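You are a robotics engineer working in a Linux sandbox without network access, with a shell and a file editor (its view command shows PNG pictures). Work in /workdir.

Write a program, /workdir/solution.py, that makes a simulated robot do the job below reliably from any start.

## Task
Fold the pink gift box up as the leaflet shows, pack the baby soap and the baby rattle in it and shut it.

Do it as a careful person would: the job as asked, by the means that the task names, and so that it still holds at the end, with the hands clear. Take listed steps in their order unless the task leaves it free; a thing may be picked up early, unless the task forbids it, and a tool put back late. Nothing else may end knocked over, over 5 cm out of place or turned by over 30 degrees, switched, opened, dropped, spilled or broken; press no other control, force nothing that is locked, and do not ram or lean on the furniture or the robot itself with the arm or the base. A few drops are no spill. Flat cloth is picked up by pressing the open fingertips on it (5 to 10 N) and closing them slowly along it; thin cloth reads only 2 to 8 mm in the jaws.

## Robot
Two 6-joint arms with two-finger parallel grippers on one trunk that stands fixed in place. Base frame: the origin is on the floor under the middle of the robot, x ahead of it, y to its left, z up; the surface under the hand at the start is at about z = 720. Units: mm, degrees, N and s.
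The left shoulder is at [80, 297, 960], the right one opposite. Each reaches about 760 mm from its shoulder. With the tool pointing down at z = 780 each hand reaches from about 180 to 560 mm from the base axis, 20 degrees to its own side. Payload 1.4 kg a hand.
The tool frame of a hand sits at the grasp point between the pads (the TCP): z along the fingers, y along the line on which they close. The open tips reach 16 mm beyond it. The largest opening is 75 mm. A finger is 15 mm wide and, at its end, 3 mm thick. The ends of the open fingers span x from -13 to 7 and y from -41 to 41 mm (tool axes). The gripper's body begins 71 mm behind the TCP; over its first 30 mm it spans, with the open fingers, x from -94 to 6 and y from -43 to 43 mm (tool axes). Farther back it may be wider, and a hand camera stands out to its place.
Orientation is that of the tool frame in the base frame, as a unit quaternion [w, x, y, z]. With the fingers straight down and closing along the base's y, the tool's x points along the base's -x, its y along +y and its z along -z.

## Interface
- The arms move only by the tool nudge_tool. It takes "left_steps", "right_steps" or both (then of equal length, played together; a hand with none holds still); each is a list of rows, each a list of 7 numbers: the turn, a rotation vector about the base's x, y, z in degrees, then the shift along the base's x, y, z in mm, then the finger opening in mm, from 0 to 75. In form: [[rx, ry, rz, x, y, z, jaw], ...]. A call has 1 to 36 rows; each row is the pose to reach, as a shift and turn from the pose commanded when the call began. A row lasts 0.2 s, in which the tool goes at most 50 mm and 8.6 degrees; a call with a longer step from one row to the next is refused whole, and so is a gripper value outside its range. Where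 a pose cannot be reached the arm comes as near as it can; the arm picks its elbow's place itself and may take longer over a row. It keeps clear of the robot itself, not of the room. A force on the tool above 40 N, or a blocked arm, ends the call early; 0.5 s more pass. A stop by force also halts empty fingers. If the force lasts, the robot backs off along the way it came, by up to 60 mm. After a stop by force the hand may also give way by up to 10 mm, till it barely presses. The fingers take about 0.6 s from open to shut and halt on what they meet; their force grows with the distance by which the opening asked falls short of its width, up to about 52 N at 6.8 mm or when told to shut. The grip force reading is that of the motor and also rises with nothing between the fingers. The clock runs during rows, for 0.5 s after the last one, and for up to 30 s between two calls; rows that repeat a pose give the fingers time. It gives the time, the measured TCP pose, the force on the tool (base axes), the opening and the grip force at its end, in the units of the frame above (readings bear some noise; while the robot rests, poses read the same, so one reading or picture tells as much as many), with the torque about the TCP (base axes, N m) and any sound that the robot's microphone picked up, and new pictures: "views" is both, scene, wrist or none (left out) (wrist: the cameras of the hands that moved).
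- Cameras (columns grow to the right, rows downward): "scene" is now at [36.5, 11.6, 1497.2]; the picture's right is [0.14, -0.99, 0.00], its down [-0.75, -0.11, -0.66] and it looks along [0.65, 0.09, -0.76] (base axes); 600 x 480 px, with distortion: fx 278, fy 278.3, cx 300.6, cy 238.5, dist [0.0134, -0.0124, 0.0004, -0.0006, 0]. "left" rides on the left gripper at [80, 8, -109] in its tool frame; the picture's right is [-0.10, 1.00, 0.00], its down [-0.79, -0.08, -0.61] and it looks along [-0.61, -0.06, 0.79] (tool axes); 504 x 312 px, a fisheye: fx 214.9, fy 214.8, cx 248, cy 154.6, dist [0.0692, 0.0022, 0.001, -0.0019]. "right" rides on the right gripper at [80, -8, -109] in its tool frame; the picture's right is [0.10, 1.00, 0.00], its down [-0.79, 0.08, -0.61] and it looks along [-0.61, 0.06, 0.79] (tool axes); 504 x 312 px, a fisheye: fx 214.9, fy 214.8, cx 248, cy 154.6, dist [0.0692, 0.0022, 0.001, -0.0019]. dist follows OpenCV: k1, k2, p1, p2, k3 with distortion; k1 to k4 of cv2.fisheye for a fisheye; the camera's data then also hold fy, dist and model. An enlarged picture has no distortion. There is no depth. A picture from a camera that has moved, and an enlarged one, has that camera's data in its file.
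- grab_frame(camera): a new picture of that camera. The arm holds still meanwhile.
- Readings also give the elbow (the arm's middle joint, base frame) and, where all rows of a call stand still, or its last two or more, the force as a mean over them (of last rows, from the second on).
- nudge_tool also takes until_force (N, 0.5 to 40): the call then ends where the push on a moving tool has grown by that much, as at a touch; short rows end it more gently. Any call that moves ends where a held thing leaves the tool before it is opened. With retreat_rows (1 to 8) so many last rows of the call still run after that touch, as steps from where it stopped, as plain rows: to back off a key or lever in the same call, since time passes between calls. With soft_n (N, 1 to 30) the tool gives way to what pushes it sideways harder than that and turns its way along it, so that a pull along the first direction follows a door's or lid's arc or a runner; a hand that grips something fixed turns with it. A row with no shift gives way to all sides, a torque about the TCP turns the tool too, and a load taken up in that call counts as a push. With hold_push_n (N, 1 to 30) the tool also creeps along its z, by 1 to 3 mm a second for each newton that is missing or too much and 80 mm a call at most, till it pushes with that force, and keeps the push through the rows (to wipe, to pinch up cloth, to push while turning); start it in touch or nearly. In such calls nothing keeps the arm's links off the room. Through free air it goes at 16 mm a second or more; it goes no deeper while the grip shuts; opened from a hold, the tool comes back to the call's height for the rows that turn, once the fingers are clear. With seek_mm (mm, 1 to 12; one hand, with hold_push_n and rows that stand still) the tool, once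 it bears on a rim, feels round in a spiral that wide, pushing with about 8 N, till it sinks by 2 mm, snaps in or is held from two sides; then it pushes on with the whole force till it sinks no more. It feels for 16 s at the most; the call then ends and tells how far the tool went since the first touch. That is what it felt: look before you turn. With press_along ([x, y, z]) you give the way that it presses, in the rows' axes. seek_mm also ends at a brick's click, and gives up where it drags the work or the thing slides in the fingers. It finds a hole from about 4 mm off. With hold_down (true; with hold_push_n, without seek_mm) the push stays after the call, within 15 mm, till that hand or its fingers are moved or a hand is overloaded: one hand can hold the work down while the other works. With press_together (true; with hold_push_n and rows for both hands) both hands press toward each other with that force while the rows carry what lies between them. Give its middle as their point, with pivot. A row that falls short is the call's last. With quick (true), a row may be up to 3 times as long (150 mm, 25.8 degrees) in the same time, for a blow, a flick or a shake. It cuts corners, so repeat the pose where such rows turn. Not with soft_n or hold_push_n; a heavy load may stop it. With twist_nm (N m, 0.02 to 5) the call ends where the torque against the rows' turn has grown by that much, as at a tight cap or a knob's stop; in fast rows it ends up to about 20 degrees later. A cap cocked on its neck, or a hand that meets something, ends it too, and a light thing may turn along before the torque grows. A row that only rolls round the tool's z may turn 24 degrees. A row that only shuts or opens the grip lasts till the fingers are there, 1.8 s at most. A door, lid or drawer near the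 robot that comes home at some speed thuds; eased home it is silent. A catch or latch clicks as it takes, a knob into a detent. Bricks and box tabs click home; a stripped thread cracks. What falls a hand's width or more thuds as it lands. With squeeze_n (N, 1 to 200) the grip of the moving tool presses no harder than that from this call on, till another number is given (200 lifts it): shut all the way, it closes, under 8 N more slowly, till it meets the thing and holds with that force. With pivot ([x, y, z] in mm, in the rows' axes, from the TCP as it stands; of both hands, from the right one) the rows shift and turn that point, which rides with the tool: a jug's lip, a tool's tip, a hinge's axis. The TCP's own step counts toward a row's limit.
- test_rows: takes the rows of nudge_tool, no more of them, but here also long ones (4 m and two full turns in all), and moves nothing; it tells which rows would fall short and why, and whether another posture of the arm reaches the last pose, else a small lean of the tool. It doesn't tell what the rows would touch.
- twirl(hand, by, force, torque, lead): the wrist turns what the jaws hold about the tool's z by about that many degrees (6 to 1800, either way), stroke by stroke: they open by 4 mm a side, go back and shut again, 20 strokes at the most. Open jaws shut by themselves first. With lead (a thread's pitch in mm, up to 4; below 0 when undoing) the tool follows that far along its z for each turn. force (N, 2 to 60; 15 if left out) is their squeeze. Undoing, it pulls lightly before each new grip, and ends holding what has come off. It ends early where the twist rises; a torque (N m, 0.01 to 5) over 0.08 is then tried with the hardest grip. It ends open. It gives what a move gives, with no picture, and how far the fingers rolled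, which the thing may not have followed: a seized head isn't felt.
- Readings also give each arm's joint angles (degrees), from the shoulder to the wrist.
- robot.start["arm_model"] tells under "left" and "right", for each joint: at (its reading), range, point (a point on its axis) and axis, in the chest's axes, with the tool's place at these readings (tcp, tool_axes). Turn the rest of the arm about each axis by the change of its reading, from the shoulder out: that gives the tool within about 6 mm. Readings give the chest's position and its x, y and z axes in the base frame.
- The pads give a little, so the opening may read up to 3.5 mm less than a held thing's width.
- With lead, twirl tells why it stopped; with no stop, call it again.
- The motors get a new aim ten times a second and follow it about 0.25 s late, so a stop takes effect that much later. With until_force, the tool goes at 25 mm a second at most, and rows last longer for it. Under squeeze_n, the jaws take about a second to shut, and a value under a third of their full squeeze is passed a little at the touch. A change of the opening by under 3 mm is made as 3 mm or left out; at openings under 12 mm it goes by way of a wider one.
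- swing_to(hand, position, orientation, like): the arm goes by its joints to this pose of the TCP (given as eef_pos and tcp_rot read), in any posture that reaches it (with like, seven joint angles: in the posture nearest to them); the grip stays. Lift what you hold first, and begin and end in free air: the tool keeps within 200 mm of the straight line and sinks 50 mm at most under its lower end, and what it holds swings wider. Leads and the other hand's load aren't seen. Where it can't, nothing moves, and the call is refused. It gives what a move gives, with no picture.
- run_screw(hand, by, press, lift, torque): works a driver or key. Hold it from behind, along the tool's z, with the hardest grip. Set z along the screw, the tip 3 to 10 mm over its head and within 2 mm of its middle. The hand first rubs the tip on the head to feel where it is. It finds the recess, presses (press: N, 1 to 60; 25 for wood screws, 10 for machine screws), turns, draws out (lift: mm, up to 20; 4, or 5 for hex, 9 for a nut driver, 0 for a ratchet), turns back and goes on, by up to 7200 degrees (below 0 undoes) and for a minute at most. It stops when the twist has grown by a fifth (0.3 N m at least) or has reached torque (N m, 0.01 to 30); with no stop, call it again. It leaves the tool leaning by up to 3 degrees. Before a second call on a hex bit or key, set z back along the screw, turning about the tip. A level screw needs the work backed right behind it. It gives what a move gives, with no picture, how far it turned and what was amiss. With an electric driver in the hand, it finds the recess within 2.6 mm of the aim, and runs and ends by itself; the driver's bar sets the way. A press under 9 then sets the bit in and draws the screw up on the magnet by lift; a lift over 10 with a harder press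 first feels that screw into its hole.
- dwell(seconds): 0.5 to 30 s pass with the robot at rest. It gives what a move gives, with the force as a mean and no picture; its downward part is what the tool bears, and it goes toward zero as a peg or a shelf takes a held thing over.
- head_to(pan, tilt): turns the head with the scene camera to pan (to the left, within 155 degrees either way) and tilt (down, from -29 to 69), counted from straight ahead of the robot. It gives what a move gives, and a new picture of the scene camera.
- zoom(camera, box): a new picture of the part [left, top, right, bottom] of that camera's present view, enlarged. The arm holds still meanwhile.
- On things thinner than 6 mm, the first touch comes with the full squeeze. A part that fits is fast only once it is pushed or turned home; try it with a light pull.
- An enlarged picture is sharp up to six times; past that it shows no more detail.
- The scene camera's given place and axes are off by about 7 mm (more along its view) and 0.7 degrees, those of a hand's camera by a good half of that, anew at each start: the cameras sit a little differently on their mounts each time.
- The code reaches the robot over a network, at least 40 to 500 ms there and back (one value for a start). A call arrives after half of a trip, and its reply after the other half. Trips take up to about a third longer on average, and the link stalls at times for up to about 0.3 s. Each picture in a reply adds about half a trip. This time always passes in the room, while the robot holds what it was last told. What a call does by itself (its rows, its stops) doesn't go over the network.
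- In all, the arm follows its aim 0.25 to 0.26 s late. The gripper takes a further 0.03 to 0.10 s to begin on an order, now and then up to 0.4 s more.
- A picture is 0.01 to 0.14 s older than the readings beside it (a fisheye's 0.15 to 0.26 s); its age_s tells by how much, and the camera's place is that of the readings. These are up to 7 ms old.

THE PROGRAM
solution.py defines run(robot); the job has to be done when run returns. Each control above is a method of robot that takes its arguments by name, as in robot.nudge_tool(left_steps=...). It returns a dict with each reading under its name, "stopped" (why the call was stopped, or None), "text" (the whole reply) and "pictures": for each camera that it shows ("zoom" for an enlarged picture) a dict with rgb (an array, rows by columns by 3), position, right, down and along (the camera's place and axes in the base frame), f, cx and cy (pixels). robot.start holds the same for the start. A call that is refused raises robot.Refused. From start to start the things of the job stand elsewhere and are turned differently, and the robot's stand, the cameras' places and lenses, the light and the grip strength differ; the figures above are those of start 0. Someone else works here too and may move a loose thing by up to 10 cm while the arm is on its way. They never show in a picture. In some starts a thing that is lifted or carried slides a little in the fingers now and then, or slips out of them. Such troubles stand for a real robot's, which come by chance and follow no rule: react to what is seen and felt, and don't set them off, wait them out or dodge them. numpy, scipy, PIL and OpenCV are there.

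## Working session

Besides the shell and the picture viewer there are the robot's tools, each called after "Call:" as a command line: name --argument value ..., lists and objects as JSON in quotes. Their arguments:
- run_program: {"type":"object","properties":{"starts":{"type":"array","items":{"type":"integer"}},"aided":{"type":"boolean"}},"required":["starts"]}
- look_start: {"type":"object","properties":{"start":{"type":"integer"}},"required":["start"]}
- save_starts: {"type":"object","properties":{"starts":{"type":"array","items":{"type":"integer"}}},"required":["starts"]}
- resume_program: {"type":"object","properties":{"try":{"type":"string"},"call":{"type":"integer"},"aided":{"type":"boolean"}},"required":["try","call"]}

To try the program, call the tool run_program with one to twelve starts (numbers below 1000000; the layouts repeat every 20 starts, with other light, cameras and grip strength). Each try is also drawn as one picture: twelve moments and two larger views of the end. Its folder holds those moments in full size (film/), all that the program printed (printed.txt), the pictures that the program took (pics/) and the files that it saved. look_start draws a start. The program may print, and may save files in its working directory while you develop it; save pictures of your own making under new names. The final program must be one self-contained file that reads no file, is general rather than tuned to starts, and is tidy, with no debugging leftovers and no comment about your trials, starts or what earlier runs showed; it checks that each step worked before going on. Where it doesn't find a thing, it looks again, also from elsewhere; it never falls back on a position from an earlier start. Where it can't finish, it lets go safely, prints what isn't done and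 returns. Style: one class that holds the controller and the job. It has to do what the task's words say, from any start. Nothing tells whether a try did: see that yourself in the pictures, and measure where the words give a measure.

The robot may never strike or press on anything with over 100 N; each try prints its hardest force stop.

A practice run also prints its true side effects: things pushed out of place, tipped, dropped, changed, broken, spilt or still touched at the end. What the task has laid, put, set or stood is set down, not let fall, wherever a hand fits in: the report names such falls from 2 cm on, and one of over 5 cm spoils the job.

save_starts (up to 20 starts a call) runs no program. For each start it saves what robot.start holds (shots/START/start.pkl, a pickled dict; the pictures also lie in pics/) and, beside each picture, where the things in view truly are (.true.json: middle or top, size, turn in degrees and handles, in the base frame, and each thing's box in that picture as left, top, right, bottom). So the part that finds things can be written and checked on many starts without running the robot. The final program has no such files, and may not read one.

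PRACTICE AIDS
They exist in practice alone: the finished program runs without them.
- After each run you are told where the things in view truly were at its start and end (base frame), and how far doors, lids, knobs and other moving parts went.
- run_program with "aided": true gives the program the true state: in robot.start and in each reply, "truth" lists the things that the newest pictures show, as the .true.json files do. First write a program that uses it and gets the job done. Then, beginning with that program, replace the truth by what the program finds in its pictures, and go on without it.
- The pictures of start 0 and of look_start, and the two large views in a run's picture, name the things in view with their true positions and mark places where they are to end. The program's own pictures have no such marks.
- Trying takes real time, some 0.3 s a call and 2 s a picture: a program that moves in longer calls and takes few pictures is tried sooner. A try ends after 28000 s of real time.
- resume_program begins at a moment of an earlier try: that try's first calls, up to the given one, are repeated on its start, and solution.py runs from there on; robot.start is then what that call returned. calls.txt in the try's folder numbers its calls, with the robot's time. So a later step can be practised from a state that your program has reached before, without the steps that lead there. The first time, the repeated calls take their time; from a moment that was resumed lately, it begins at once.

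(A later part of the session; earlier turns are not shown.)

```bash
cd /workdir && cat src/40_pack.py
```

```text
    # Finding and carrying the things

    @staticmethod
    def find_thing(camera, thing, middle, reach):
        """Search a square of the table for the round mark on a thing, then for its outline round the mark.

        The outline is told by a change of hue, since shadows and the table's joints change the brightness too.
        """
        grid = table_grid(*np.add.outer(middle, [-reach, reach]), 1, THINGS_TOP)
        pixels = project(camera, grid)
        rgb = sample(camera.rgb, pixels)
        tint = thing.tint(*np.moveaxis(rgb, 2, 0)) / (rgb.max(2) + 1)
        tint[sample(camera.clear, pixels) < 0.99] = np.nan
        inner, outer = (np.array([np.roll(tint, np.round(radius * heading(angle)).astype(int), (0, 1))
                                  for angle in range(0, 360, 20)]) for radius in thing.mark + np.array([-2.5, 2.5]))
        contrast = np.sort(np.nan_to_num(inner - outer), 0)[2:9].mean(0)
        x, y, _ = grid[np.unravel_index(contrast.argmax(), contrast.shape)]
        if contrast.max() < 0.13:
            return False
        probes = thing.outline[:, 1:3] + np.array([-4, -2, 2, 4])[:, None, None] * thing.outline[:, 5:]

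        def support(yaw):
            pixels = project(camera, laid_at(probes, (x, y, yaw), thing.rim))
            colour = np.log(sample(camera.rgb, pixels) + 8)
            colour -= 0.85 * colour.mean(2, keepdims=True)
            step = np.linalg.norm(colour[:2] - colour[:1:-1], axis=2)
            return np.mean(np.tanh(step / 0.25) * sample(camera.clear, pixels).min(0))

        thing.place = np.array([x, y, max(range(-180, 180), key=support)])
        return True

    def locate(self, thing):
        """Find a thing with the scene camera; failing that, with the hands' cameras from above."""
        side = thing.hand.side
        squares = [] if thing.place is None else [(thing.place[:2], 120)]
        for middle, reach in squares + [((490, y * side), 270) for y in (300, 0, -300)]:
            camera = self.close_up(laid_at(reach * np.array(list(product((-1, 1), repeat=2))), (*middle, 0), 0))
            if self.find_thing(camera, thing, middle, reach):
                return
        for hand, y in product(self.hands[::side], (400, 160)):
            self.swing(hand, way([370, y * hand.side, TABLE + 240], DOWN, OPEN))
            self.wait(0.5)
            found = self.find_thing(self.camera(hand), thing, (470, y * hand.side), 270)
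            self.park(hand)
            if found:
                return
        raise RuntimeError(f'the {thing.name} is not to be seen')

    def is_packed(self, thing):
        outline = laid_at(thing.outline[:, 1:3], thing.place, 0) - [*self.place[:2], TABLE]
        x, y, _ = (outline @ turn(z=self.place[2])).T
        return abs(x).max() < 84 and y.min() > -63 and y.max() < 71

    def seats(self, thing):
        return [(*laid_at(np.array(seat[:2]), self.place, 0)[:2], self.place[2] + seat[2]) for seat in thing.seats]

    def stands(self, thing):
        """Ways to lay a thing down on the barest spot of table beside the workplace."""
        side, step = thing.hand.side, 3
        grid = table_grid((260, 540), (310, 490), step) * [1, side, 1]
        camera = self.close_up(grid)
        odd = (oddness(camera, grid) > 0.07) | (sample(camera.clear, project(camera, grid)) < 0.5)
        cost = cv2.blur(odd.astype(np.float32), (35, 45))
        cost += np.hypot(grid[..., 0] - 400, grid[..., 1] - 390 * side) / 2000
        inner = np.s_[22:-22, 22:-22]
        x, y, _ = grid[inner].reshape(-1, 3)[cost[inner].argmin()]
        offset = (thing.outline[:, 2].min() + thing.outline[:, 2].max()) / 2
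        return [(*laid_at(np.array([0, -offset]), (x, y, yaw), 0)[:2], yaw)
                for yaw in (90, -90, 60, 120, -60, -120, 30, 150, -30, -150, 0, 180)]

    @staticmethod
    def clutter(camera, thing):
        """Points on whatever lies round a thing, apart from the pink card."""
        grid = table_grid(*np.add.outer(thing.place[:2], [-130, 130]), 3)
        widened = thing.outline[:, 1:3] + 6 * thing.outline[:, 5:]
        own = project(camera, np.vstack([laid_at(widened, thing.place, height) for height in (0, THINGS_TOP)]))
        foreign = (camera.pink < 12).astype(np.uint8)
        cv2.fillConvexPoly(foreign, cv2.convexHull(np.round(own).astype(np.int32)), 0)
        odd = sample(foreign, project(camera, grid)) * (oddness(camera, grid) > 0.1)
        spots = grid[cv2.morphologyEx(odd, cv2.MORPH_OPEN, np.ones((3, 3))) > 0]
        return np.vstack([spots + UP * height for height in np.linspace(10, CLUTTER_TOP, 3)])

    def plan_carry(self, thing, clutter, margin, goals):
        """A grip, a goal and a height to carry at with which the hand stays in reach and clear of all else.

        It keeps the margin from the clutter. Tall things may stand behind this one, so it does not reach far beyond.
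        """
        hand, start = thing.hand, thing.place
        obstacles = np.vstack([raised_card(panel_frames(self.place, self.angles))] + [
            laid_at(other.outline[:, 1:3], other.place, THINGS_TOP + CARD)
            for other in self.things if other is not thing and other.place is not None])
        heights = np.r_[obstacles, clutter]
        farthest = max(540, laid_at(thing.outline[:, 1:3], start, 0)[:, 0].max() + 30)
        for roll, pitch, (y, yaw, width) in product((0, 9, -9), (10, 0, 22, 34, 45, -15), thing.grips):
            R = turn(z=yaw) @ tool_axes([1, 0, 0]) @ turn(y=-pitch) @ turn(x=roll)
            height = 2.5 + 6 * abs(sind(pitch)) + (width + 12) / 2 * abs(sind(roll))
            grip = way([0, y, height] - R @ TIP, R, width + 12)
            wide = vary(grip, jaw=min(OPEN, width + 36))
            pick = self.placed(wide, start)
            ahead = (hull(pick) @ [1, 0, -0.3]).max() + 0.3 * TABLE
            if ahead > farthest or clearance(pick, clutter) < margin or not self.can_reach(hand, [pick], obstacles):
                continue
            for goal in goals:
                put = self.placed(grip, goal)
                tour = np.array([pick.p, put.p, PARKING * [1, hand.side, 1]])[:, :2]
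                under = np.linspace(tour, np.roll(tour, 1, 0), 12).reshape(-1, 2)
                near = np.linalg.norm(heights[:, None, :2] - under, axis=2).min(1) < 100
                lift = UP * (heights[near, 2].max(initial=TABLE + 10) + 22 - TABLE)
                above = vary(vary(pick, lift) if lift[2] > 110 else backed(pick, 110), jaw=OPEN)
                stops = [put, vary(put, lift), vary(pick, lift), above, vary(pick, [8, 0, 0]), vary(pick, [8, 0, 60])]
                if self.can_reach(hand, stops, obstacles):
                    return SimpleNamespace(grip=grip, wide=wide, width=width, goal=goal, lift=lift, above=above)
        return None

    def touch_down(self, hand, pose, force):
        """Lower the hand to the pose, making up for its sideways lag, till it bears on something.

        Gives the pose at which it then stands without a load, and how far above the given one that is.
        """
        self.go(hand, [vary(pose, UP * 45), vary(pose, UP * 26)], speed=10)
        if self.shortfall(hand)[2] < -9:
            raise RuntimeError(f'the {hand.name} hand has come down on something')
        pose = vary(pose, capped(self.shortfall(hand) * [1, 1, 0], 10))
        self.go(hand, [vary(pose, UP * 8)])
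        self.go(hand, [vary(pose, force=-UP * force)] * 2, speed=3)
        floor = -self.shortfall(hand)[2]
        return vary(pose, UP * floor), floor

    def look_closer(self, thing, above):
        """Look at a thing with the hand's camera from above; gives the clutter round it.

        If glare hides the thing from that camera, it is taken to lie where the scene camera has just seen it.
        """
        hand = thing.hand
        self.swing(hand, vary(above, [min(0, 400 - above.p[0]), 0, max(0, TABLE + 150 - above.p[2])]))
        self.go(hand, [above], speed=15)
        self.wait(0.5)
        camera = self.camera(hand)
        self.find_thing(camera, thing, thing.place[:2], 130)
        return self.clutter(camera, thing)

    def pick_up(self, thing, plan):
        hand, pick = thing.hand, self.placed(plan.wide, thing.place)
        self.go(hand, [vary(pick, UP * 60)], speed=15)
        down, floor = self.touch_down(hand, vary(pick, -UP * 2.5), 8)
        if floor > 10:
            raise RuntimeError(f'the fingers have not got down beside the {thing.name}')
        self.go(hand, [vary(down, UP * 2.5)] * 2)
        self.set_jaw(hand, 0, squeeze_n=thing.squeeze)
        self.set_jaw(hand, 0, 4)
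        self.check_grip(thing, plan)
        hand.loaded = True
        self.go(hand, [vary(hand.way, UP * 15)], speed=4)
        self.go(hand, [vary(pick, plan.lift, jaw=0)], speed=12)
        self.check_grip(thing, plan)

    def check_grip(self, thing, plan):
        if abs(self.opening(thing.hand) - plan.width) > 6:
            raise RuntimeError(f'the {thing.name} is not between the fingers')

    def put_down(self, thing, plan):
        hand, put = thing.hand, self.placed(vary(plan.grip, jaw=0), plan.goal)
        self.swing(hand, vary(put, plan.lift))
        self.check_grip(thing, plan)
        down, _ = self.touch_down(hand, put, 4)
        self.go(hand, [vary(down, -UP)] * 2)
        hand.loaded, thing.place = False, np.array(plan.goal)
        self.set_jaw(hand, plan.grip.jaw, 4)
        self.go(hand, [vary(hand.way, UP * 25)], speed=5)
        self.go(hand, [vary(put, UP * max(70, plan.lift[2]), jaw=plan.grip.jaw)], speed=15)

    def carry(self, thing, into_box, detour=True):
        """Move a thing into the box if that is asked and one grip will do, or else to a stand.

        With `detour`, a thing that is hard to get at amid clutter goes to a stand first.
        """
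        clutter = np.zeros((0, 3))
        goals = [self.seats(thing)] * into_box + [self.stands(thing)]
        choices = list(product(MARGINS if detour else MARGINS[-1:], goals))
        for looks in range(3):
            seen = thing.place
            plan = next(filter(None, (self.plan_carry(thing, clutter, *choice) for choice in choices)), None)
            if not plan:
                raise RuntimeError(f'the {thing.name} is out of reach')
            clutter = self.look_closer(thing, plan.above)
            crowded = not looks and clearance(self.placed(plan.wide, thing.place), clutter) < MARGINS[0]
            if abs(wrap(thing.place - seen)).max() < 20 and not crowded:
                self.pick_up(thing, plan)
                self.put_down(thing, plan)
                break
            self.park(thing.hand)
        self.park(thing.hand)
```

```bash
cd /workdir && cat src/00_head.py
```

```text
"""Fold the pink gift box, pack the baby soap and the baby rattle in it, and shut it.

Units are mm, degrees and N. The box frame lies on the table under the middle of the box's base:
y points to the lid, x to the side called right, z up. A panel's angle is 0 flat and 90 folded up.
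The arms are soft, so each pose comes with the force the hand is to exert there, and the joints are
told to lead by just what that force takes.
"""
from contextlib import suppress
from functools import cache
from itertools import product
from types import SimpleNamespace

import cv2
import numpy as np
from scipy.optimize import least_squares
from scipy.spatial import ConvexHull
from scipy.spatial.transform import Rotation

TABLE = 720.0
UP = np.array([0.0, 0.0, 1.0])
ZERO = np.zeros(3)
TIP = np.array([0.0, 0.0, 16.0])
DOWN = np.diag([-1.0, 1.0, -1.0])
OPEN = 75.0
TIP_GAP = 1.2
SPAN = OPEN + TIP_GAP
FINGERTIPS = np.array([[5.5, -39.5, 15.6], [5.5, 39.5, 15.6]])

# The arms, from the shoulder to the wrist.
JOINTS = [0, 1, 3, 4, 5, 6]
STIFFNESS = np.array([76, 76, 76, 9.2, 9.2, 9.2])       # N m / rad
GEAR_GIVE = np.array([0.04, 0.04, 0.04, 0.53, 0.53, 0.53])  # degrees / N m, hidden from the readings
BACKLASH = np.array([0.15, 0.09, 0.01, 0.08, 0.05, 0.05])  # degrees, hidden likewise
FRICTION = np.array([0.27, 1.22, 0.85, 0.65, 0.67, 0.58])  # degrees by which a moving joint trails
MOST_LEAD = np.array([9, 9, 9, 23.5, 23.5, 23.5])       # beyond this an arm counts as blocked
SAG = np.array([0, 1.8, 1.8, 3.1, 3.8, 0]) / 1000       # degrees / mm of the hand's lever arm
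LEAST_ELBOW = 22.0                                      # a straighter arm wavers
LEAN = np.array([0, -0.8, 0])                           # degrees by which a shoulder leans
PARKING = np.array([290.0, 420.0, 940.0])               # where the left hand waits; the right one opposite
TRUNK = 185.0                                           # nothing of a hand fits nearer than this

# The part of the table that the chest hides from the scene camera.
UNDER_CHEST = np.array([[0, -500, TABLE], [212, -500, TABLE], [212, 500, TABLE], [0, 500, TABLE]])

# Poses from which each hand looks at the flat blank: x, y to its own side, height, yaw, roll, pitch.
SURVEY = [(330, 110, 190, -20, 0, 0), (400, 150, 100, 0, 40, 0), (360, 130, 110, 10, 58, 10),
          (390, 80, 110, -55, 20, 10), (340, 110, 120, -95, -25, 0), (370, 100, 100, -80, 25, 0),
          (440, 120, 90, -125, 0, 10), (330, 40, 90, -45, -15, 15), (340, 30, 100, 50, 15, 20),
          (420, 60, 130, 15, -10, 25), (350, 190, 90, -30, 0, 0)]

# Where both hands can do all the folds: the x, y and turn of the box frame.
WORKPLACE = np.array([375.0, 40.0, 180.0])

# Panels that one hand folds while it pins down their neighbour with one finger:
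# a point on the crease, the way out from it, the panel's length, and which finger pins.
FOLDS = {'inner': ((0, -123.2), (0, -1), 54.5, -1), 'flap': ((0, 242.6), (0, 1), 43.6, 1),
         'right side': ((86.5, -45), (1, 0), 53.3, 1), 'left side': ((-86.5, -45), (-1, 0), 53.3, -1),
         'right wing': ((82, 195), (1, 0), 45.3, -1), 'left wing': ((-82, 195), (-1, 0), 45.3, 1)}

# The angles at which the panels of the front wall and of the lid may be once a hand has been at them.
ROLLED = {'front': (0, 92), 'top': (0, 96), 'inner': (0, 112)}
RAISED = {'back': (0, 92), 'lid': (-4, 96)}

# The blank.
CARD = 3.0
PINK = 22.0

# The things to pack. Each has a round mark on its top, and its frame lies under the mark's middle.
# rim: the height of its outline; grips: how far along y, how turned and how wide; seats: x, y and turn in the box.
THINGS_TOP = 18.5
SOAP = dict(name='baby soap', mark=12.5, tint=lambda r, g, b: np.maximum(np.minimum(r, g) - b, 0),
            outline=[(25, -55.5), (25, 20.5)], rim=18.5, squeeze=7,
            grips=[(-17.5, 0, 50), (-17.5, 180, 50)], seats=[(-35, 17.5, 0), (-35, -17.5, 180)])
RATTLE = dict(name='baby rattle', mark=17, tint=lambda r, g, b: np.minimum(r - g, 0),
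              outline=[(7, -80), (7, -25), (18, -18), (26, 0), (18, 18)], rim=9, squeeze=14,
              grips=[(-48, 0, 14), (-48, 180, 14)] + [(0, yaw, 52) for yaw in (0, 180, 35, -35, 145, -145)],
              seats=[(40, -20, 200), (40, 29, -20)])

# How high anything else that lies on the table is taken to be, and how far a hand keeps off it if it can.
CLUTTER_TOP = 40.0
MARGINS = (16, 10, 4, -np.inf)


def sind(angle):
    return np.sin(np.radians(angle))


def cosd(angle):
    return np.cos(np.radians(angle))


def norm(vector):
    return float(np.linalg.norm(vector))


def unit(vector):
    return np.asarray(vector, float) / norm(vector)


def capped(vector, most):
    return vector / max(1, norm(vector) / most)


def wrap(angle, period=360):
    return (angle + period / 2) % period - period / 2


def turn(x=0.0, y=0.0, z=0.0):
    """The rotation matrix of a rotation vector."""
    return cv2.Rodrigues(np.radians([float(x), float(y), float(z)]))[0]


def turn_of(matrix):
    return np.degrees(Rotation.from_matrix(matrix).as_rotvec())


def squared_up(columns):
    left, _, right = np.linalg.svd(np.array(columns, float).T)
    return left @ right


def tool_axes(closing, pointing=-UP):
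    closing, pointing = unit(closing), unit(pointing)
    return np.column_stack([np.cross(closing, pointing), closing, pointing])


# How a hand stands on the card in the box frame: upright, or leaning away from the other hand.
UPRIGHT = tool_axes([0, -1, 0])
LEANING = turn(x=28) @ UPRIGHT


def way(p, R, jaw, force=ZERO, at=TIP):
    """A pose of the tool, its opening, and the force it exerts at the tool point `at`."""
    return SimpleNamespace(p=np.array(p, float), R=R, jaw=jaw,
                           force=np.array(force, float), at=np.array(at, float))


def vary(old, shift=ZERO, **changes):
    return way(**{**vars(old), 'p': old.p + shift, **changes})


def backed(pose, distance):
    """The pose drawn back along the fingers."""
    return vary(pose, -distance * pose.R[:, 2])


def moved(pose, shift, yaw):
    R = turn(z=yaw)
    return vary(pose, p=R @ pose.p + shift, R=R @ pose.R, force=R @ pose.force)


def pitched(pose, angle):
    """The pose tipped about the line through the fingertips."""
    R = pose.R @ turn(y=angle)
    return vary(pose, (pose.R - R) @ TIP, R=R)


def pressing(spot, force, R=UPRIGHT, jaw=4):
    """The fingertips bearing down on a spot of the flat card."""
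    return way(np.r_[spot, CARD] - R @ TIP, R, jaw, -UP * force)


def straddle(name, inset, roll, width, lift=0.0, squeeze=0.0, pin=0.0, press=0.0):
    """One fingertip `inset` inside a crease, the other `width` farther out and raised by `roll`.

    `pin` and `press` are the forces with which the inner and the outer one bear down.
    """
    crease, outward, _, finger = FOLDS[name]
    outward = np.array([*outward, 0])
    across = outward * cosd(roll) + UP * sind(roll)
    inner = np.r_[crease, CARD + 3 * max(0, sind(roll)) + lift] - outward * inset
    R = tool_axes(-finger * across, across * across[2] - UP)
    at = TIP + [0, finger * width / 2 * (pin - press) / max(pin + press, 1e-6), 0]
    return way(inner + across * width / 2 - R @ TIP, R, width - TIP_GAP - squeeze, -UP * (pin + press), at)


def width_to_edge(name, inset, roll, angle):
    """The width at which the outer finger of a straddle meets the edge of a panel at this angle."""
    return inset * cosd(roll) + FOLDS[name][2] * cosd(angle - roll) + CARD / 2 * (sind(angle - roll) - sind(roll))


def profile(tip, lean, width, force=(0, 0), squeeze=0.0, at=1, end=1):
    """A hand at the box's front (end 1) or back (-1) that leans outward, its lower fingertip at `tip`.

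    `tip` and `force` are given as (inward, up). The force acts at the lower tip (at 1) or the upper (-1).
    """
    across = np.array([0, end * cosd(lean), sind(lean)])
    R = tool_axes(-end * across, [0, end * sind(lean), -cosd(lean)])
    return way([0, end * tip[0], tip[1]] + across * width / 2 - R @ TIP, R, width - TIP_GAP - squeeze,
               [0, end * force[0], force[1]], TIP + [0, end * at * width / 2, 0])


def astride_front(height, width, squeeze=0.0):
    return profile((-63.3 - width / 2, height), 0, width, squeeze=squeeze)


def heading(angle):
    return np.array([cosd(angle), sind(angle)])


def along_panels(*panels):
    """Follow panels, each as (angle, length), out from the front or back crease of the base.

    Gives the point reached, the direction of the last panel and its inward normal, as (inward, up).
    """
    point, total = np.array([-66.7, CARD / 2]), 0
    for angle, length in panels:
        total += angle
        point = point + length * heading(180 - total)
    return point, heading(180 - total), heading(90 - total)


def hull(pose):
    """Points that enclose the fingers, body, camera and wrist of a hand."""
    side = pose.jaw / 2
    half = [(6, side + 3, 16), (-6, side + 3, 16), (6, side + 7, -12), (-33, side + 5, -17),
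            (6, side + 21, -45), (-55, side + 12, -40), (-95, 20, -52), (6, 45, -71), (-95, 45, -71),
            (100, 22, -104), (100, 22, -132), (-74, 30, -160)]
    return pose.p + np.array(half + [(x, -y, z) for x, y, z in half]) @ pose.R.T


def clearance(pose, points):
    """How near the points come to the hand or to its camera."""
    outer = hull(pose)
    on_camera = (outer - pose.p) @ pose.R[:, 0] > 50
    faces = ConvexHull(outer[~on_camera]).equations
    return min((points @ faces[:, :3].T + faces[:, 3]).max(1).min(initial=np.inf),
               np.linalg.norm(points - pose.p - pose.R @ [85, 0, -118], axis=1).min(initial=np.inf) - 24)


def forward(hand, q):
    """The tool's pose, and a point on and the direction of each joint's axis."""
    R, shift, points, axes = np.eye(3), ZERO, [], []
    for point, axis, angle in zip(hand.points, hand.axes, q - hand.home):
        points.append(R @ point + shift)
        axes.append(R @ axis)
        R = R @ turn(*axis * angle)
        shift = points[-1] - R @ point
    return R @ hand.tcp + shift, R @ hand.tool, np.array(points), np.array(axes)


def true_pose(hand, q, error=None):
    """Where the tool truly is at the readings q, by the joints' offsets and the shoulder's shift and lean."""
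    offset, shift, lean = np.split(hand.error if error is None else error, [6, 9])
    p, R, points, axes = forward(hand, q)
    lever = (np.cross(p - R @ [44, 0, 90] - points, -UP) * axes).sum(1)
    p, R = forward(hand, q + offset + SAG * lever)[:2]
    lean = turn(*LEAN + lean)
    return lean @ (p - points[0]) + points[0] + shift, lean @ R


def inverse(hand, pose, q):
    """The readings, near q, at which the tool truly is at the pose; None if out of reach."""
    for _ in range(40):
        p, R = true_pose(hand, q)
        error = np.r_[pose.p - p, 200 * np.radians(turn_of(pose.R @ R.T))]
        if norm(error) < 0.1:
            break
        p, R, points, axes = forward(hand, q)
        J = np.r_[np.cross(axes, p - points).T, 200 * axes.T]
        step = np.degrees(np.linalg.solve(J.T @ J + 50 * np.eye(6), J.T @ error))
        q = np.clip(q + step / max(1, abs(step).max() / 25), *hand.limits)
    return q if norm(error) < 1 else None


def mirrored(half):
    return half + [(-x, y) for x, y in half[::-1]]


def blank_panels():
    """Each panel's parent, a point on and the axis of its crease, its outline and its cut edges."""
    def panel(parent, pivot, axis, outline, cut):
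        return SimpleNamespace(parent=parent, pivot=np.array([*pivot, CARD / 2]),
                               axis=np.array([*axis, 0.0]), outline=np.array(outline, float), cut=cut)

    def flipped(outline, sx, sy=1):
        return np.array(outline) * [sx, sy]

    side = [(86.5, -63.6), (139.8, -63.6), (139.8, 63.6), (86.5, 63.6)]
    ear = [(90, 63.4), (90, 122.4), (128, 122.4), (138, 103), (138, 63.4)]
    inner = [(83.3, -126.6), (80.6, -177.7), (65, -177.7), (63.5, -180.7), (31.5, -180.7), (30, -177.7)]
    wing = [(82.3, 125.7), (91.9, 127.4), (101.2, 133.3), (109.8, 143.3), (118.4, 156.5), (127.3, 174.5),
            (127.3, 217.4), (82.3, 235.2)]
    panels = {
        'base': panel(None, (0, 0), (0, 0), mirrored([(86.5, -66.7), (86.5, 66.7)]), []),
        'front': panel('base', (0, -66.7), (-1, 0),
                       mirrored([(86.6, -66.7), (88.2, -72), (88.2, -119.9)]), [1, 3]),
        'top': panel('front', (0, -119.9), (-1, 0), mirrored([(83.6, -119.9), (83.3, -126.6)]), []),
        'inner': panel('top', (0, -126.6), (-1, 0), mirrored(inner), [0, 1, 3, 5, 7, 9, 10]),
        'back': panel('base', (0, 66.7), (1, 0), mirrored([(86.4, 66.7), (86.4, 119.8)]), [0, 2]),
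        'lid': panel('back', (0, 119.8), (1, 0), mirrored([(82.3, 119.8), (82.3, 242.6)]), []),
        'flap': panel('lid', (0, 242.6), (1, 0), mirrored([(78, 242.6), (66.7, 286.2)]), [0, 1, 2]),
    }
    for hand, sx in (('right', 1), ('left', -1)):
        panels[f'{hand} side'] = panel('base', (86.5 * sx, 0), (0, -sx), flipped(side, sx), [1])
        panels[f'{hand} wing'] = panel('lid', (82 * sx, 0), (0, -sx), flipped(wing, sx), range(7))
        for end, sy in (('front', -1), ('back', 1)):
            panels[f'{hand} {end} ear'] = panel(f'{hand} side', (0, 63.4 * sy), (sy, 0),
                                                flipped(ear, sx, sy), range(4))
    return panels


def rim(outline):
    """Points along an outline: the number of the edge, place, direction and outward direction."""
    starts, ends, found = outline, np.roll(outline, -1, 0), []
    sense = np.sign(np.sum(starts[:, 0] * ends[:, 1] - starts[:, 1] * ends[:, 0]))
    for edge, (start, end) in enumerate(zip(starts, ends)):
        along, count = unit(end - start), max(1, int(norm(end - start) / 4))
        found += [[edge, *(start + (end - start) * (k + 0.5) / count), *along, *(sense * along[::-1] * [1, -1])]
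                  for k in range(count)]
    return np.array(found)


def blank_edges():
    """Points along the panels' edges: panel number, place, direction, outward direction, cut or crease.

    An ear's lower edge is left out, since it looks just like the edge of the wall beside it.
    """
    return np.array([[number, *(row[1:3] - 0.4 * row[5:]), *row[3:], row[0] in panel.cut]
                     for number, (name, panel) in enumerate(PANELS.items()) for row in rim(panel.outline)
                     if row[0] or 'ear' not in name])


def blank_masks():
    """Each panel drawn into a picture of the flat blank, one pixel a millimetre."""
    masks = np.zeros((len(PANELS), 600, 600), np.uint8)
    for mask, panel in zip(masks, PANELS.values()):
        cv2.fillPoly(mask, [np.round(panel.outline + 300).astype(np.int32)], 1)
    return masks.astype(bool)


def lineage(name):
    return [name] + lineage(PANELS[name].parent) if name else []


PANELS = blank_panels()
EDGES = blank_edges()
MASKS = blank_masks()
MOVES = np.array([[crease in lineage(name) for crease in PANELS] for name in PANELS])


def panel_frames(place, angles):
    """For each panel R and t that take a point of the flat blank to R @ point + t in the base frame."""
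    frames = {None: (turn(z=place[2]), np.array([*place[:2], TABLE]))}
    for name, panel in PANELS.items():
        R, t = frames[panel.parent]
        fold = turn(*panel.axis * angles[name])
        frames[name] = R @ fold, R @ (panel.pivot - fold @ panel.pivot) + t
    return tuple(np.array([frames[name][k] for name in PANELS]) for k in (0, 1))


def corners(frames):
    return [panel.outline @ R[:, :2].T + R[:, 2] * CARD / 2 + t
            for panel, R, t in zip(PANELS.values(), *frames)]


def raised_card(frames):
    """Points all over those parts of the card that stand up from the table."""
    points = np.vstack([(np.argwhere(mask.T[::3, ::3]) * 3 - 300) @ R[:, :2].T + R[:, 2] * CARD / 2 + t
                        for mask, R, t in zip(MASKS, *frames)])
    return points[points[:, 2] > TABLE + 8]


def laid_at(points, place, height):
    """Points of a frame that lies on the table at this x, y and turn, in the base frame."""
    return points @ turn(z=place[2])[:, :2].T + [*place[:2], TABLE + height]


def first_hit(frames, eye, points):
    """Where the rays from the eye meet the card first: 1 at the points, infinite if they miss."""
    origins = np.einsum('ni,nij->nj', eye - frames[1], frames[0])[:, None]
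    rays = (points - eye) @ frames[0]
    far = (CARD * (origins[..., 2] > CARD / 2) - origins[..., 2]) / (rays[..., 2] + 1e-9)
    cell = np.clip(origins + far[..., None] * rays + 300.5, 0, 599).astype(int)
    hit = MASKS[np.arange(len(PANELS))[:, None], cell[..., 1], cell[..., 0]] & (far > 0)
    return np.where(hit, far, np.inf).min(0)


def project(camera, points):
    x, y, z = np.moveaxis((points - camera.p) @ camera.R, -1, 0)
    lens = camera.lens
    if lens.get('model') == 'fisheye':
        radius = np.hypot(x, y) + 1e-9
        angle = np.arctan2(radius, z)
        scale = angle * np.polyval([*lens['dist'][::-1], 1], angle ** 2) / radius
    else:
        k1, k2 = lens.get('dist', [0, 0])[:2]
        z = np.maximum(z, 1)
        scale = np.polyval([k2, k1, 1], np.minimum((x ** 2 + y ** 2) / z ** 2, 3)) / z
    return np.stack([lens['cx'] + lens['f'] * scale * x,
                     lens['cy'] + lens.get('fy', lens['f']) * scale * y], -1)


def tips_in_view(seat, tilt):
    """Where a camera at this place on the tool sees the open fingers' ends, at a focal length of 1."""
    rays = (FINGERTIPS - seat) @ tilt
    return rays[:, :2] / rays[:, 2:]


def sample(image, pixels, outside=0):
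    """The image's values at an array of rows of pixel places."""
    return cv2.remap(image, pixels.astype(np.float32), None, cv2.INTER_LINEAR, borderValue=outside)


def table_grid(x_range, y_range, step, height=0.0):
    x, y = np.meshgrid(np.arange(*x_range, step), np.arange(*y_range, step), indexing='ij')
    return np.stack([x, y, np.full(x.shape, TABLE + height)], -1)


def oddness(camera, grid):
    """How much the hue at each spot of a grid on the table differs from that of the bare table."""
    rgb = sample(camera.rgb, project(camera, grid)) + 10
    hue = rgb / rgb.sum(2, keepdims=True)
    return abs(hue - np.median(hue, (0, 1))).sum(2)


def pink_covered(camera, frames):
    """How many more pink pixels than others lie within the box's silhouette."""
    shape = np.zeros(camera.pink.shape, np.uint8)
    for points in corners(frames):
        cv2.fillPoly(shape, [np.round(4 * project(camera, points)).astype(np.int32)], 1, shift=2)
    covered = shape > 0
    return np.clip(camera.pink[covered] / PINK - 1, -1, 1) @ camera.clear[covered]


def visible_edges(camera, frames, wanted=slice(None)):
    """Cut edges and outlines in view: their points, panel numbers, pixels and outward normals there."""
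    edges = EDGES[wanted]
    number = edges[:, 0].astype(int)
    R, t = frames[0][number], frames[1][number]
    upper = np.einsum('ni,ni->n', camera.p - t, R[:, :, 2]) > CARD / 2
    points = np.einsum('nij,nj->ni', R, np.c_[edges[:, 1:3], CARD * upper]) + t
    along, out = (np.einsum('nij,nj->ni', R[:, :, :2], edges[:, k:k + 2]) for k in (3, 5))
    across = np.cross(along, points - camera.p)
    across *= (np.sign((across * out).sum(1)) / np.linalg.norm(across, axis=1))[:, None]
    pixels = project(camera, points)
    normals = (project(camera, points + along) - pixels)[:, ::-1] * [1, -1]
    normals /= np.linalg.norm(normals, axis=1)[:, None] + 1e-9
    normals *= np.sign(((project(camera, points + across) - pixels) * normals).sum(1))[:, None]
    seen = first_hit(frames, camera.p, points) > 1 - 4 / np.linalg.norm(points - camera.p, axis=1)
    seen &= (edges[:, 7] > 0) | np.isinf(first_hit(frames, camera.p, points + 2 * across))
    seen &= sample(camera.clear, pixels[None])[0] > 0.99
    return points[seen], number[seen], pixels[seen], normals[seen]


def edge_support(camera, frames, wanted):
    """How many of the wanted edge points have pink inside and less of it outside, less those that don't."""
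    _, _, pixels, normals = visible_edges(camera, frames, wanted)
    if not len(pixels):
        return 0.0
    pink = sample(camera.pink, pixels[:, None] + normals[:, None] * np.arange(-3, 3.1)[:, None])
    fall = (pink[:, :-3] - pink[:, 3:]).max(1)
    return float(np.sum(np.clip(fall / 20, 0, 1) * (pink.max(1) > 20) - 0.4))


def match_edges(camera, frames, reach):
    """Look across each edge, up to `reach` pixels, for the place where the pink ends."""
    points, number, pixels, normals = visible_edges(camera, frames)
    if not len(points):
        return points, number, pixels, normals, np.zeros(0, bool)
    steps = np.arange(-reach - 1.5, reach + 1.6, 0.5)
    probes = pixels[:, None] + normals[:, None] * steps[:, None]
    pink = sample(camera.pink, probes)
    fall = (pink[:, :-4] - pink[:, 4:]) * (sample(camera.clear, probes)[:, 2:-2] > 0.99)
    steps = steps[2:-2]
    best = np.clip((fall * (1 - 0.5 * (steps / (reach + 1)) ** 2)).argmax(1), 1, len(steps) - 2)
    before, peak, after = (fall[np.arange(len(best)), best + k] for k in (-1, 0, 1))
    shift = steps[best] + np.clip((before - after) / np.minimum(before - 2 * peak + after, -1e-6), -2, 2) / 4
    return points, number, pixels + normals * shift[:, None], normals, (peak > 10) & (before * after > 0)
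```

```bash
cd /workdir && cat src/10_motion.py src/50_job.py
```

```text
class GiftBoxJob:
    """The controller of both arms, what it knows of the table, and the steps of the job."""

    def __init__(self, robot):
        self.robot = robot
        self.reply = robot.start
        self.left, self.right = self.hands = self.new_hand('left', 1), self.new_hand('right', -1)
        self.head_turn, self.head_shift = np.eye(3), ZERO
        self.place = None
        self.angles = dict.fromkeys(PANELS, 0.0)
        self.unsure = {}
        self.things = [SimpleNamespace(**{**thing, 'outline': rim(np.array(mirrored(thing['outline']), float))},
                                       hand=hand, place=None) for thing, hand in zip((SOAP, RATTLE), self.hands)]
        self.heard = ''

    # Moving the arms

    def new_hand(self, name, side):
        model, chest = self.robot.start['arm_model'][name], np.array([0, 0, 960.0])
        home, limits, points, axes = (np.array(model[key], float)[JOINTS]
                                      for key in ('at', 'range', 'point', 'axis'))
        hand = SimpleNamespace(
            name=name, side=side, home=home, limits=limits.T + [[1], [-1]], points=points + chest,
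            axes=axes / np.linalg.norm(axes, axis=1)[:, None], tcp=model['tcp'] + chest,
            tool=squared_up(model['tool_axes']), error=np.zeros(12), lag=np.zeros(6),
            q=home, sent=home, aim=(home, OPEN), adrift=True, loaded=False, views=[], glimpses=[], tips=None)
        hand.limits[0, 2] = LEAST_ELBOW
        p, R = forward(hand, home)[:2]
        picture = self.robot.start['pictures'][name]
        hand.mount = hand.given_mount = (
            R.T @ (picture['position'] - p),
            R.T @ squared_up([picture[key] for key in ('right', 'down', 'along')]))
        hand.way = way(*true_pose(hand, home), OPEN)
        return hand

    def readings(self, hand):
        return np.array(self.reply[hand.name + '_joint angles'])[JOINTS]

    def opening(self, hand):
        return self.reply[hand.name + '_opening']

    def felt_joints(self, hand):
        """The readings, less what the gears give under load."""
        q = self.readings(hand)
        lead = hand.sent - q
        torque = np.radians(lead - np.clip(lead, -FRICTION, FRICTION)) * STIFFNESS
        return q - GEAR_GIVE * torque - BACKLASH * np.clip(lead / FRICTION, -1, 1)

    def felt_pose(self, hand):
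        return true_pose(hand, self.felt_joints(hand))

    @staticmethod
    def joints_for(hand, pose, q):
        """The readings for a pose; at the end of a joint's range the hand tips about its fingertips."""
        for pitch in sorted(range(-21, 22, 3), key=abs):
            found = inverse(hand, pitched(pose, pitch), q)
            if found is not None:
                return found
        raise RuntimeError(f'the {hand.name} hand cannot reach {np.round(pose.p)}')

    def line(self, hand, poses, speed=6, turning=4):
        """Straight stretches through the poses, at so many mm and degrees a row."""
        q, start, path = hand.q, hand.way, []
        for end in poses:
            change = turn_of(end.R @ start.R.T)
            count = int(np.ceil(max(1, norm(end.p - start.p) / speed, norm(change) / turning,
                                    norm(end.force - start.force) / 4, abs(end.jaw - start.jaw) / 20)))
            for k in np.arange(1, count + 1) / count:
                blend = {key: value + (vars(end)[key] - value) * k for key, value in vars(start).items()}
                pose = way(**{**blend, 'R': turn(*change * k) @ start.R})
                q = self.joints_for(hand, pose, q)
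                path.append((q, pose))
            start = end
        return path

    @staticmethod
    def command(hand, q, pose):
        """What to tell the joints so that they get to q against their friction and exert the force."""
        p, R, points, axes = forward(hand, q)
        lead = np.degrees(np.cross(axes, p + R @ pose.at - points) @ pose.force / 1000 / STIFFNESS)
        hand.lag = np.clip(hand.lag + 12 * (q - hand.q), -FRICTION, FRICTION)
        hand.q, hand.way = q, pose
        hand.aim = q + hand.lag * (1 + BACKLASH / FRICTION) + lead / max(1, abs(lead / MOST_LEAD).max()), pose.jaw
        return hand.aim

    def short_rows(self, aims):
        """The aims, with more put between them wherever a row would be too long."""
        hands = [hand for hand in self.hands if hand.name in aims[0]]
        last, rows = {hand.name: hand.sent for hand in hands}, []
        for aim in aims:
            count = 1
            for hand in hands:
                start, end = forward(hand, last[hand.name]), forward(hand, aim[hand.name][0])
                count = max(count, norm(end[0] - start[0]) / 45, norm(turn_of(end[1] @ start[1].T)) / 7.8)
            count = int(np.ceil(count))
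            rows += [{name: (last[name] + (q - last[name]) * k / count, jaw)
                      for name, (q, jaw) in aim.items()} for k in range(1, count + 1)]
            last = {name: q for name, (q, _) in aim.items()}
        return rows

    def send(self, rows, options):
        steps = {}
        for hand in self.hands:
            if hand.name in rows[0]:
                p0, R0 = forward(hand, hand.sent)[:2]
                steps[hand.name + '_steps'] = listed = []
                for hand.sent, jaw in (row[hand.name] for row in rows):
                    p, R = forward(hand, hand.sent)[:2]
                    listed.append(np.r_[turn_of(R @ R0.T), p - p0, np.clip(jaw, 0, OPEN)].tolist())
        self.reply = self.robot.nudge_tool(**steps, **options)
        self.heard += str(self.reply.get('heard') or '')

    def play(self, *paths, **options):
        """Run paths, each given as (hand, path), side by side; go on after a harmless stop."""
        aims = {hand.name: [self.command(hand, *step) for step in path] for hand, path in paths}
        todo = [{name: steps[min(k, len(steps) - 1)] for name, steps in aims.items()}
                for k in range(max(map(len, aims.values())))]
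        stops = 0
        while todo:
            rows = self.short_rows(todo)
            self.send(rows[:36], options)
            todo, stopped = rows[36:], self.reply['stopped']
            if not stopped and 'out of reach' not in self.reply['text']:
                continue
            for hand in self.hands:
                hand.sent, hand.adrift = self.readings(hand), True
            stops += 1
            harmless = any(cause in (stopped or '') for cause in ('held thing', 'blocked'))
            if stops > 3 or not harmless or any(hand.loaded for hand in self.hands):
                raise RuntimeError(stopped or 'a hand fell short of its way')
            row = int(stopped.split('row ')[1].split()[0])
            if stops > 1 and row == len(rows) and 'blocked' in stopped:
                return
            todo = [{**{hand.name: hand.aim for hand in self.hands}, **aim} for aim in rows[row - 1:]]
        for hand, _ in paths:
            if not hand.way.force.any() and norm(self.shortfall(hand)) > 30:
                hand.sent, hand.adrift = self.readings(hand), True

    def go(self, hand, poses, speed=6, turning=4, **options):
        self.play((hand, self.line(hand, poses, speed, turning)), **options)

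    def set_jaw(self, hand, jaw, rows=2, **options):
        """Open or shut the fingers of a hand that stands still."""
        self.go(hand, [vary(hand.way, jaw=jaw)] * rows, **options)

    def placed(self, pose, place=None):
        """A pose of the box frame, or of another frame on the table, in the base frame."""
        x, y, yaw = self.place if place is None else place
        return moved(pose, (x, y, TABLE), yaw)

    def work(self, hand, poses, speed=6, turning=4, **options):
        """Go through poses of the box frame."""
        self.go(hand, [self.placed(pose) for pose in poses], speed, turning, **options)

    def together(self, left_poses, right_poses, speed=6, turning=4):
        """Both hands go through poses of the box frame at once."""
        self.play(*[(hand, self.line(hand, map(self.placed, poses), speed, turning))
                    for hand, poses in zip(self.hands, (left_poses, right_poses))])

    def fingertip(self, hand, finger):
        """Where the tip of the finger on the tool's plus or minus y side is in the box frame."""
        p, R = self.felt_pose(hand)
        tip = p + R @ (TIP + [0, finger * (self.opening(hand) + TIP_GAP) / 2, 0])
        return (tip - [*self.place[:2], TABLE]) @ turn(z=self.place[2])

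    def shortfall(self, hand):
        """How far the fingertips have stayed behind where they are to be."""
        p, R = self.felt_pose(hand)
        return hand.way.p - p + (hand.way.R - R) @ TIP

    @staticmethod
    def can_reach(hand, poses, obstacles):
        return all(hull(pose)[:, 0].min() > TRUNK and inverse(hand, pose, hand.home) is not None
                   and clearance(pose, obstacles) > 3 for pose in poses)

    def wait(self, seconds):
        self.reply = self.robot.dwell(seconds=seconds)
        self.heard += str(self.reply.get('heard') or '')

    def swing(self, hand, pose):
        """Go by the joints through free air; after a stop, first pin down the commanded pose anew."""
        if hand.adrift:
            p, R = forward(hand, hand.sent)[:2]
            self.reply = self.robot.swing_to(
                hand=hand.name, position=p.tolist(), like=np.insert(hand.sent, 2, 0).tolist(),
                orientation=np.roll(Rotation.from_matrix(R).as_quat(), 1).tolist())
            hand.adrift = False
        q = self.joints_for(hand, pose, hand.home)
        count = int(np.ceil(max(1, abs(q - hand.q).max() / 5)))
        floor, path = min(hull(end)[:, 2].min() for end in (hand.way, pose)), []
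        for step in np.linspace(hand.q, q, count + 1)[1:]:
            between = way(*true_pose(hand, step), pose.jaw)
            sunk = floor - hull(between)[:, 2].min()
            raised = inverse(hand, vary(between, UP * sunk), step) if sunk > 1 else None
            path.append((step if raised is None else raised, pose))
        self.play((hand, path))

    def park(self, hand):
        self.swing(hand, way(PARKING * [1, hand.side, 1], DOWN, OPEN))

    # The job

    def centre_box(self, slack=(16, 25, 4)):
        """Slide the box to the workplace unless it lies near enough; if it is hard to move, less near will do."""
        for leeway in (1, 1, 1, 1.2, 1.5, 2, 2.5, 2.5):
            if (abs(wrap(self.place - WORKPLACE)) < leeway * np.array(slack)).all():
                return
            (self.carry_tray if self.angles['front'] > 84 else self.drag_blank)(WORKPLACE)
        raise RuntimeError('the box does not follow the hands')

    def get_bearings(self):
        for hand in self.hands:
            hand.views, hand.glimpses = [], []
        self.calibrate_scene()
        self.calibrate(4)

    def make_room(self):
        """Lay the things aside, out of the way of the blank and of the hands that fold it."""
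        for thing in self.things:
            for carried in range(6):
                self.locate(thing)
                if abs(thing.place[1]) > 345:
                    break
                if carried == 5:
                    raise RuntimeError(f'the {thing.name} is still in the way')
                self.carry(thing, into_box=False)

    def lay_out_blank(self):
        self.look(slack=8)
        self.centre_box((10, 12, 3))
        self.calibrate(len(SURVEY))

    def fold_sides(self):
        """Fold up both sides. The inner wall is lifted a little first, so that a finger fits under it later."""
        for name, *how in (('inner', 7, 124), ('right side', 88, 158, 6, 17), ('left side', 88, 158, 6, 17)):
            self.look()
            if self.angles[name] < how[0]:
                self.centre_box()
                self.fold_up(self.left, name, *how)
        self.park(self.left)

    def fold_ears(self):
        """Fold in the ears at each end with one hand, while the other holds the box."""
        for end, hand, holder, spot in (
                ('back', self.right, self.left, pressing((0, -95), 17, LEANING)),
                ('front', self.left, self.right, pressing((0, 200), 16, jaw=OPEN))):
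            self.look()
            self.centre_box()
            self.hold(holder, spot)
            for side in ('right', 'left'):
                self.fold_ear(hand, f'{side} {end} ear')
            self.park(hand)
            self.rise(holder)
            self.park(holder)

    def front_is_locked(self):
        self.look()
        return 'click' in self.heard and self.angles['front'] > 84

    def fold_front(self):
        """Raise the front wall, roll it over the ears and make sure that its tabs have clicked home."""
        if not self.front_is_locked():
            self.centre_box((10, 14, 4))
            self.hold(self.right, pressing((15, 22), 20, turn(z=19) @ tool_axes([-1, 0, 0]) @ turn(y=28)))
            self.heard = ''
            if self.angles['front'] < 20:
                self.push_over()
            self.roll_over()
            self.squeeze_front()
            if 'click' in self.heard:
                self.unclamp()
                self.rise(self.right)
            else:
                self.press_tabs()
            self.park(self.right)
            self.park(self.left)
            if not self.front_is_locked():
                raise RuntimeError('the tabs have not clicked home')
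        self.angles.update(dict.fromkeys(('front', 'right side', 'left side', 'right front ear', 'left front ear'), 90),
                           top=90, inner=90)
        self.seat_tabs()

    def fold_wings_and_flap(self):
        for name, *how in (('right wing', 86, 158, 5, 10), ('left wing', 86, 158, 5, 10), ('flap', 55, 107, 7)):
            self.look()
            if self.angles[name] < how[0]:
                self.centre_box((14, 20, 3))
                self.fold_up(self.right, name, *how)
                self.park(self.right)

    def fold_back(self):
        """Raise the back wall. It springs back half way till the shut lid holds it."""
        self.look()
        self.centre_box((10, 12, 3))
        self.clamp_front(10)
        if self.angles['back'] + self.angles['lid'] < 10:
            self.lift_lid()
        self.raise_back()
        self.unclamp()
        self.park(self.left)
        self.park(self.right)
        self.look()
        if self.angles['back'] < 28:
            raise RuntimeError('the back wall has not come up')

    def pack(self):
        for carried in range(8):
            self.look()
            self.centre_box((20, 25, 8))
            for thing in self.things:
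                self.locate(thing)
            outside = [thing for thing in self.things if not self.is_packed(thing)]
            if not outside:
                return
            self.carry(outside[0], into_box=True, detour=carried < 3)
        raise RuntimeError('the things do not lie in the box')

    def shut(self):
        """Lower the lid, tuck its flap in and press it home; then see that it stays so by itself."""
        self.look()
        if self.angles['back'] + self.angles['lid'] < 174:
            self.centre_box()
            self.lower_lid()
            self.look(self.left)
            self.check_pin()
            self.tuck_flap()
            self.look(self.left)
            if self.angles['flap'] < 72:
                raise RuntimeError('the flap has stayed outside')
            self.press_lid()
            self.park(self.left)
            self.park(self.right)
        self.wait(10)
        self.look()
        if self.angles['back'] + self.angles['lid'] < 174:
            raise RuntimeError('the lid does not stay shut')

    def let_go(self):
        """From wherever the hands are: lower what they still carry, open them a little and draw them back."""
        for hand in self.hands:
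            hand.q = self.readings(hand)
            hand.way = way(*true_pose(hand, hand.q), hand.way.jaw)
            hand.aim = hand.q, hand.way.jaw
        for hand in self.hands:
            loaded, hand.loaded = hand.loaded, False
            with suppress(RuntimeError, self.robot.Refused):
                if loaded and self.opening(hand) > 8:
                    self.go(hand, [vary(hand.way, UP * (TABLE + 21 - hand.way.p[2]))], until_force=12)
            with suppress(RuntimeError, self.robot.Refused):
                hand.q = self.readings(hand)
                grips = loaded or self.reply[hand.name + '_finger_force'] > 4
                hand.way = way(*true_pose(hand, hand.q), min(OPEN, self.opening(hand) + 14 * grips))
                self.set_jaw(hand, hand.way.jaw, 4)
                if hand.way.p[2] < TABLE + 170:
                    self.go(hand, [backed(hand.way, 40)])
                    self.rise(hand, 130)
        for hand in self.hands:
            with suppress(RuntimeError, self.robot.Refused):
                self.park(hand)

    def run(self):
        steps = {
            'find the box': self.get_bearings,
            'make room': self.make_room,
            'lay out the blank': self.lay_out_blank,
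            'fold up the sides': self.fold_sides,
            'fold in the ears': self.fold_ears,
            'lock the front wall': self.fold_front,
            'fold the wings and the flap': self.fold_wings_and_flap,
            'raise the back wall': self.fold_back,
            'pack the things': self.pack,
            'shut the lid': self.shut,
        }
        for number, (name, step) in enumerate(steps.items()):
            for _ in range(5):
                try:
                    step()
                    break
                except Exception as trouble:
                    print(f'Trouble in the step "{name}": {trouble}')
                    self.let_go()
            else:
                print('Not done:', '; '.join(list(steps)[number:]))
                return
        print('The box is folded, packed and shut.')


def run(robot):
    GiftBoxJob(robot).run()
```

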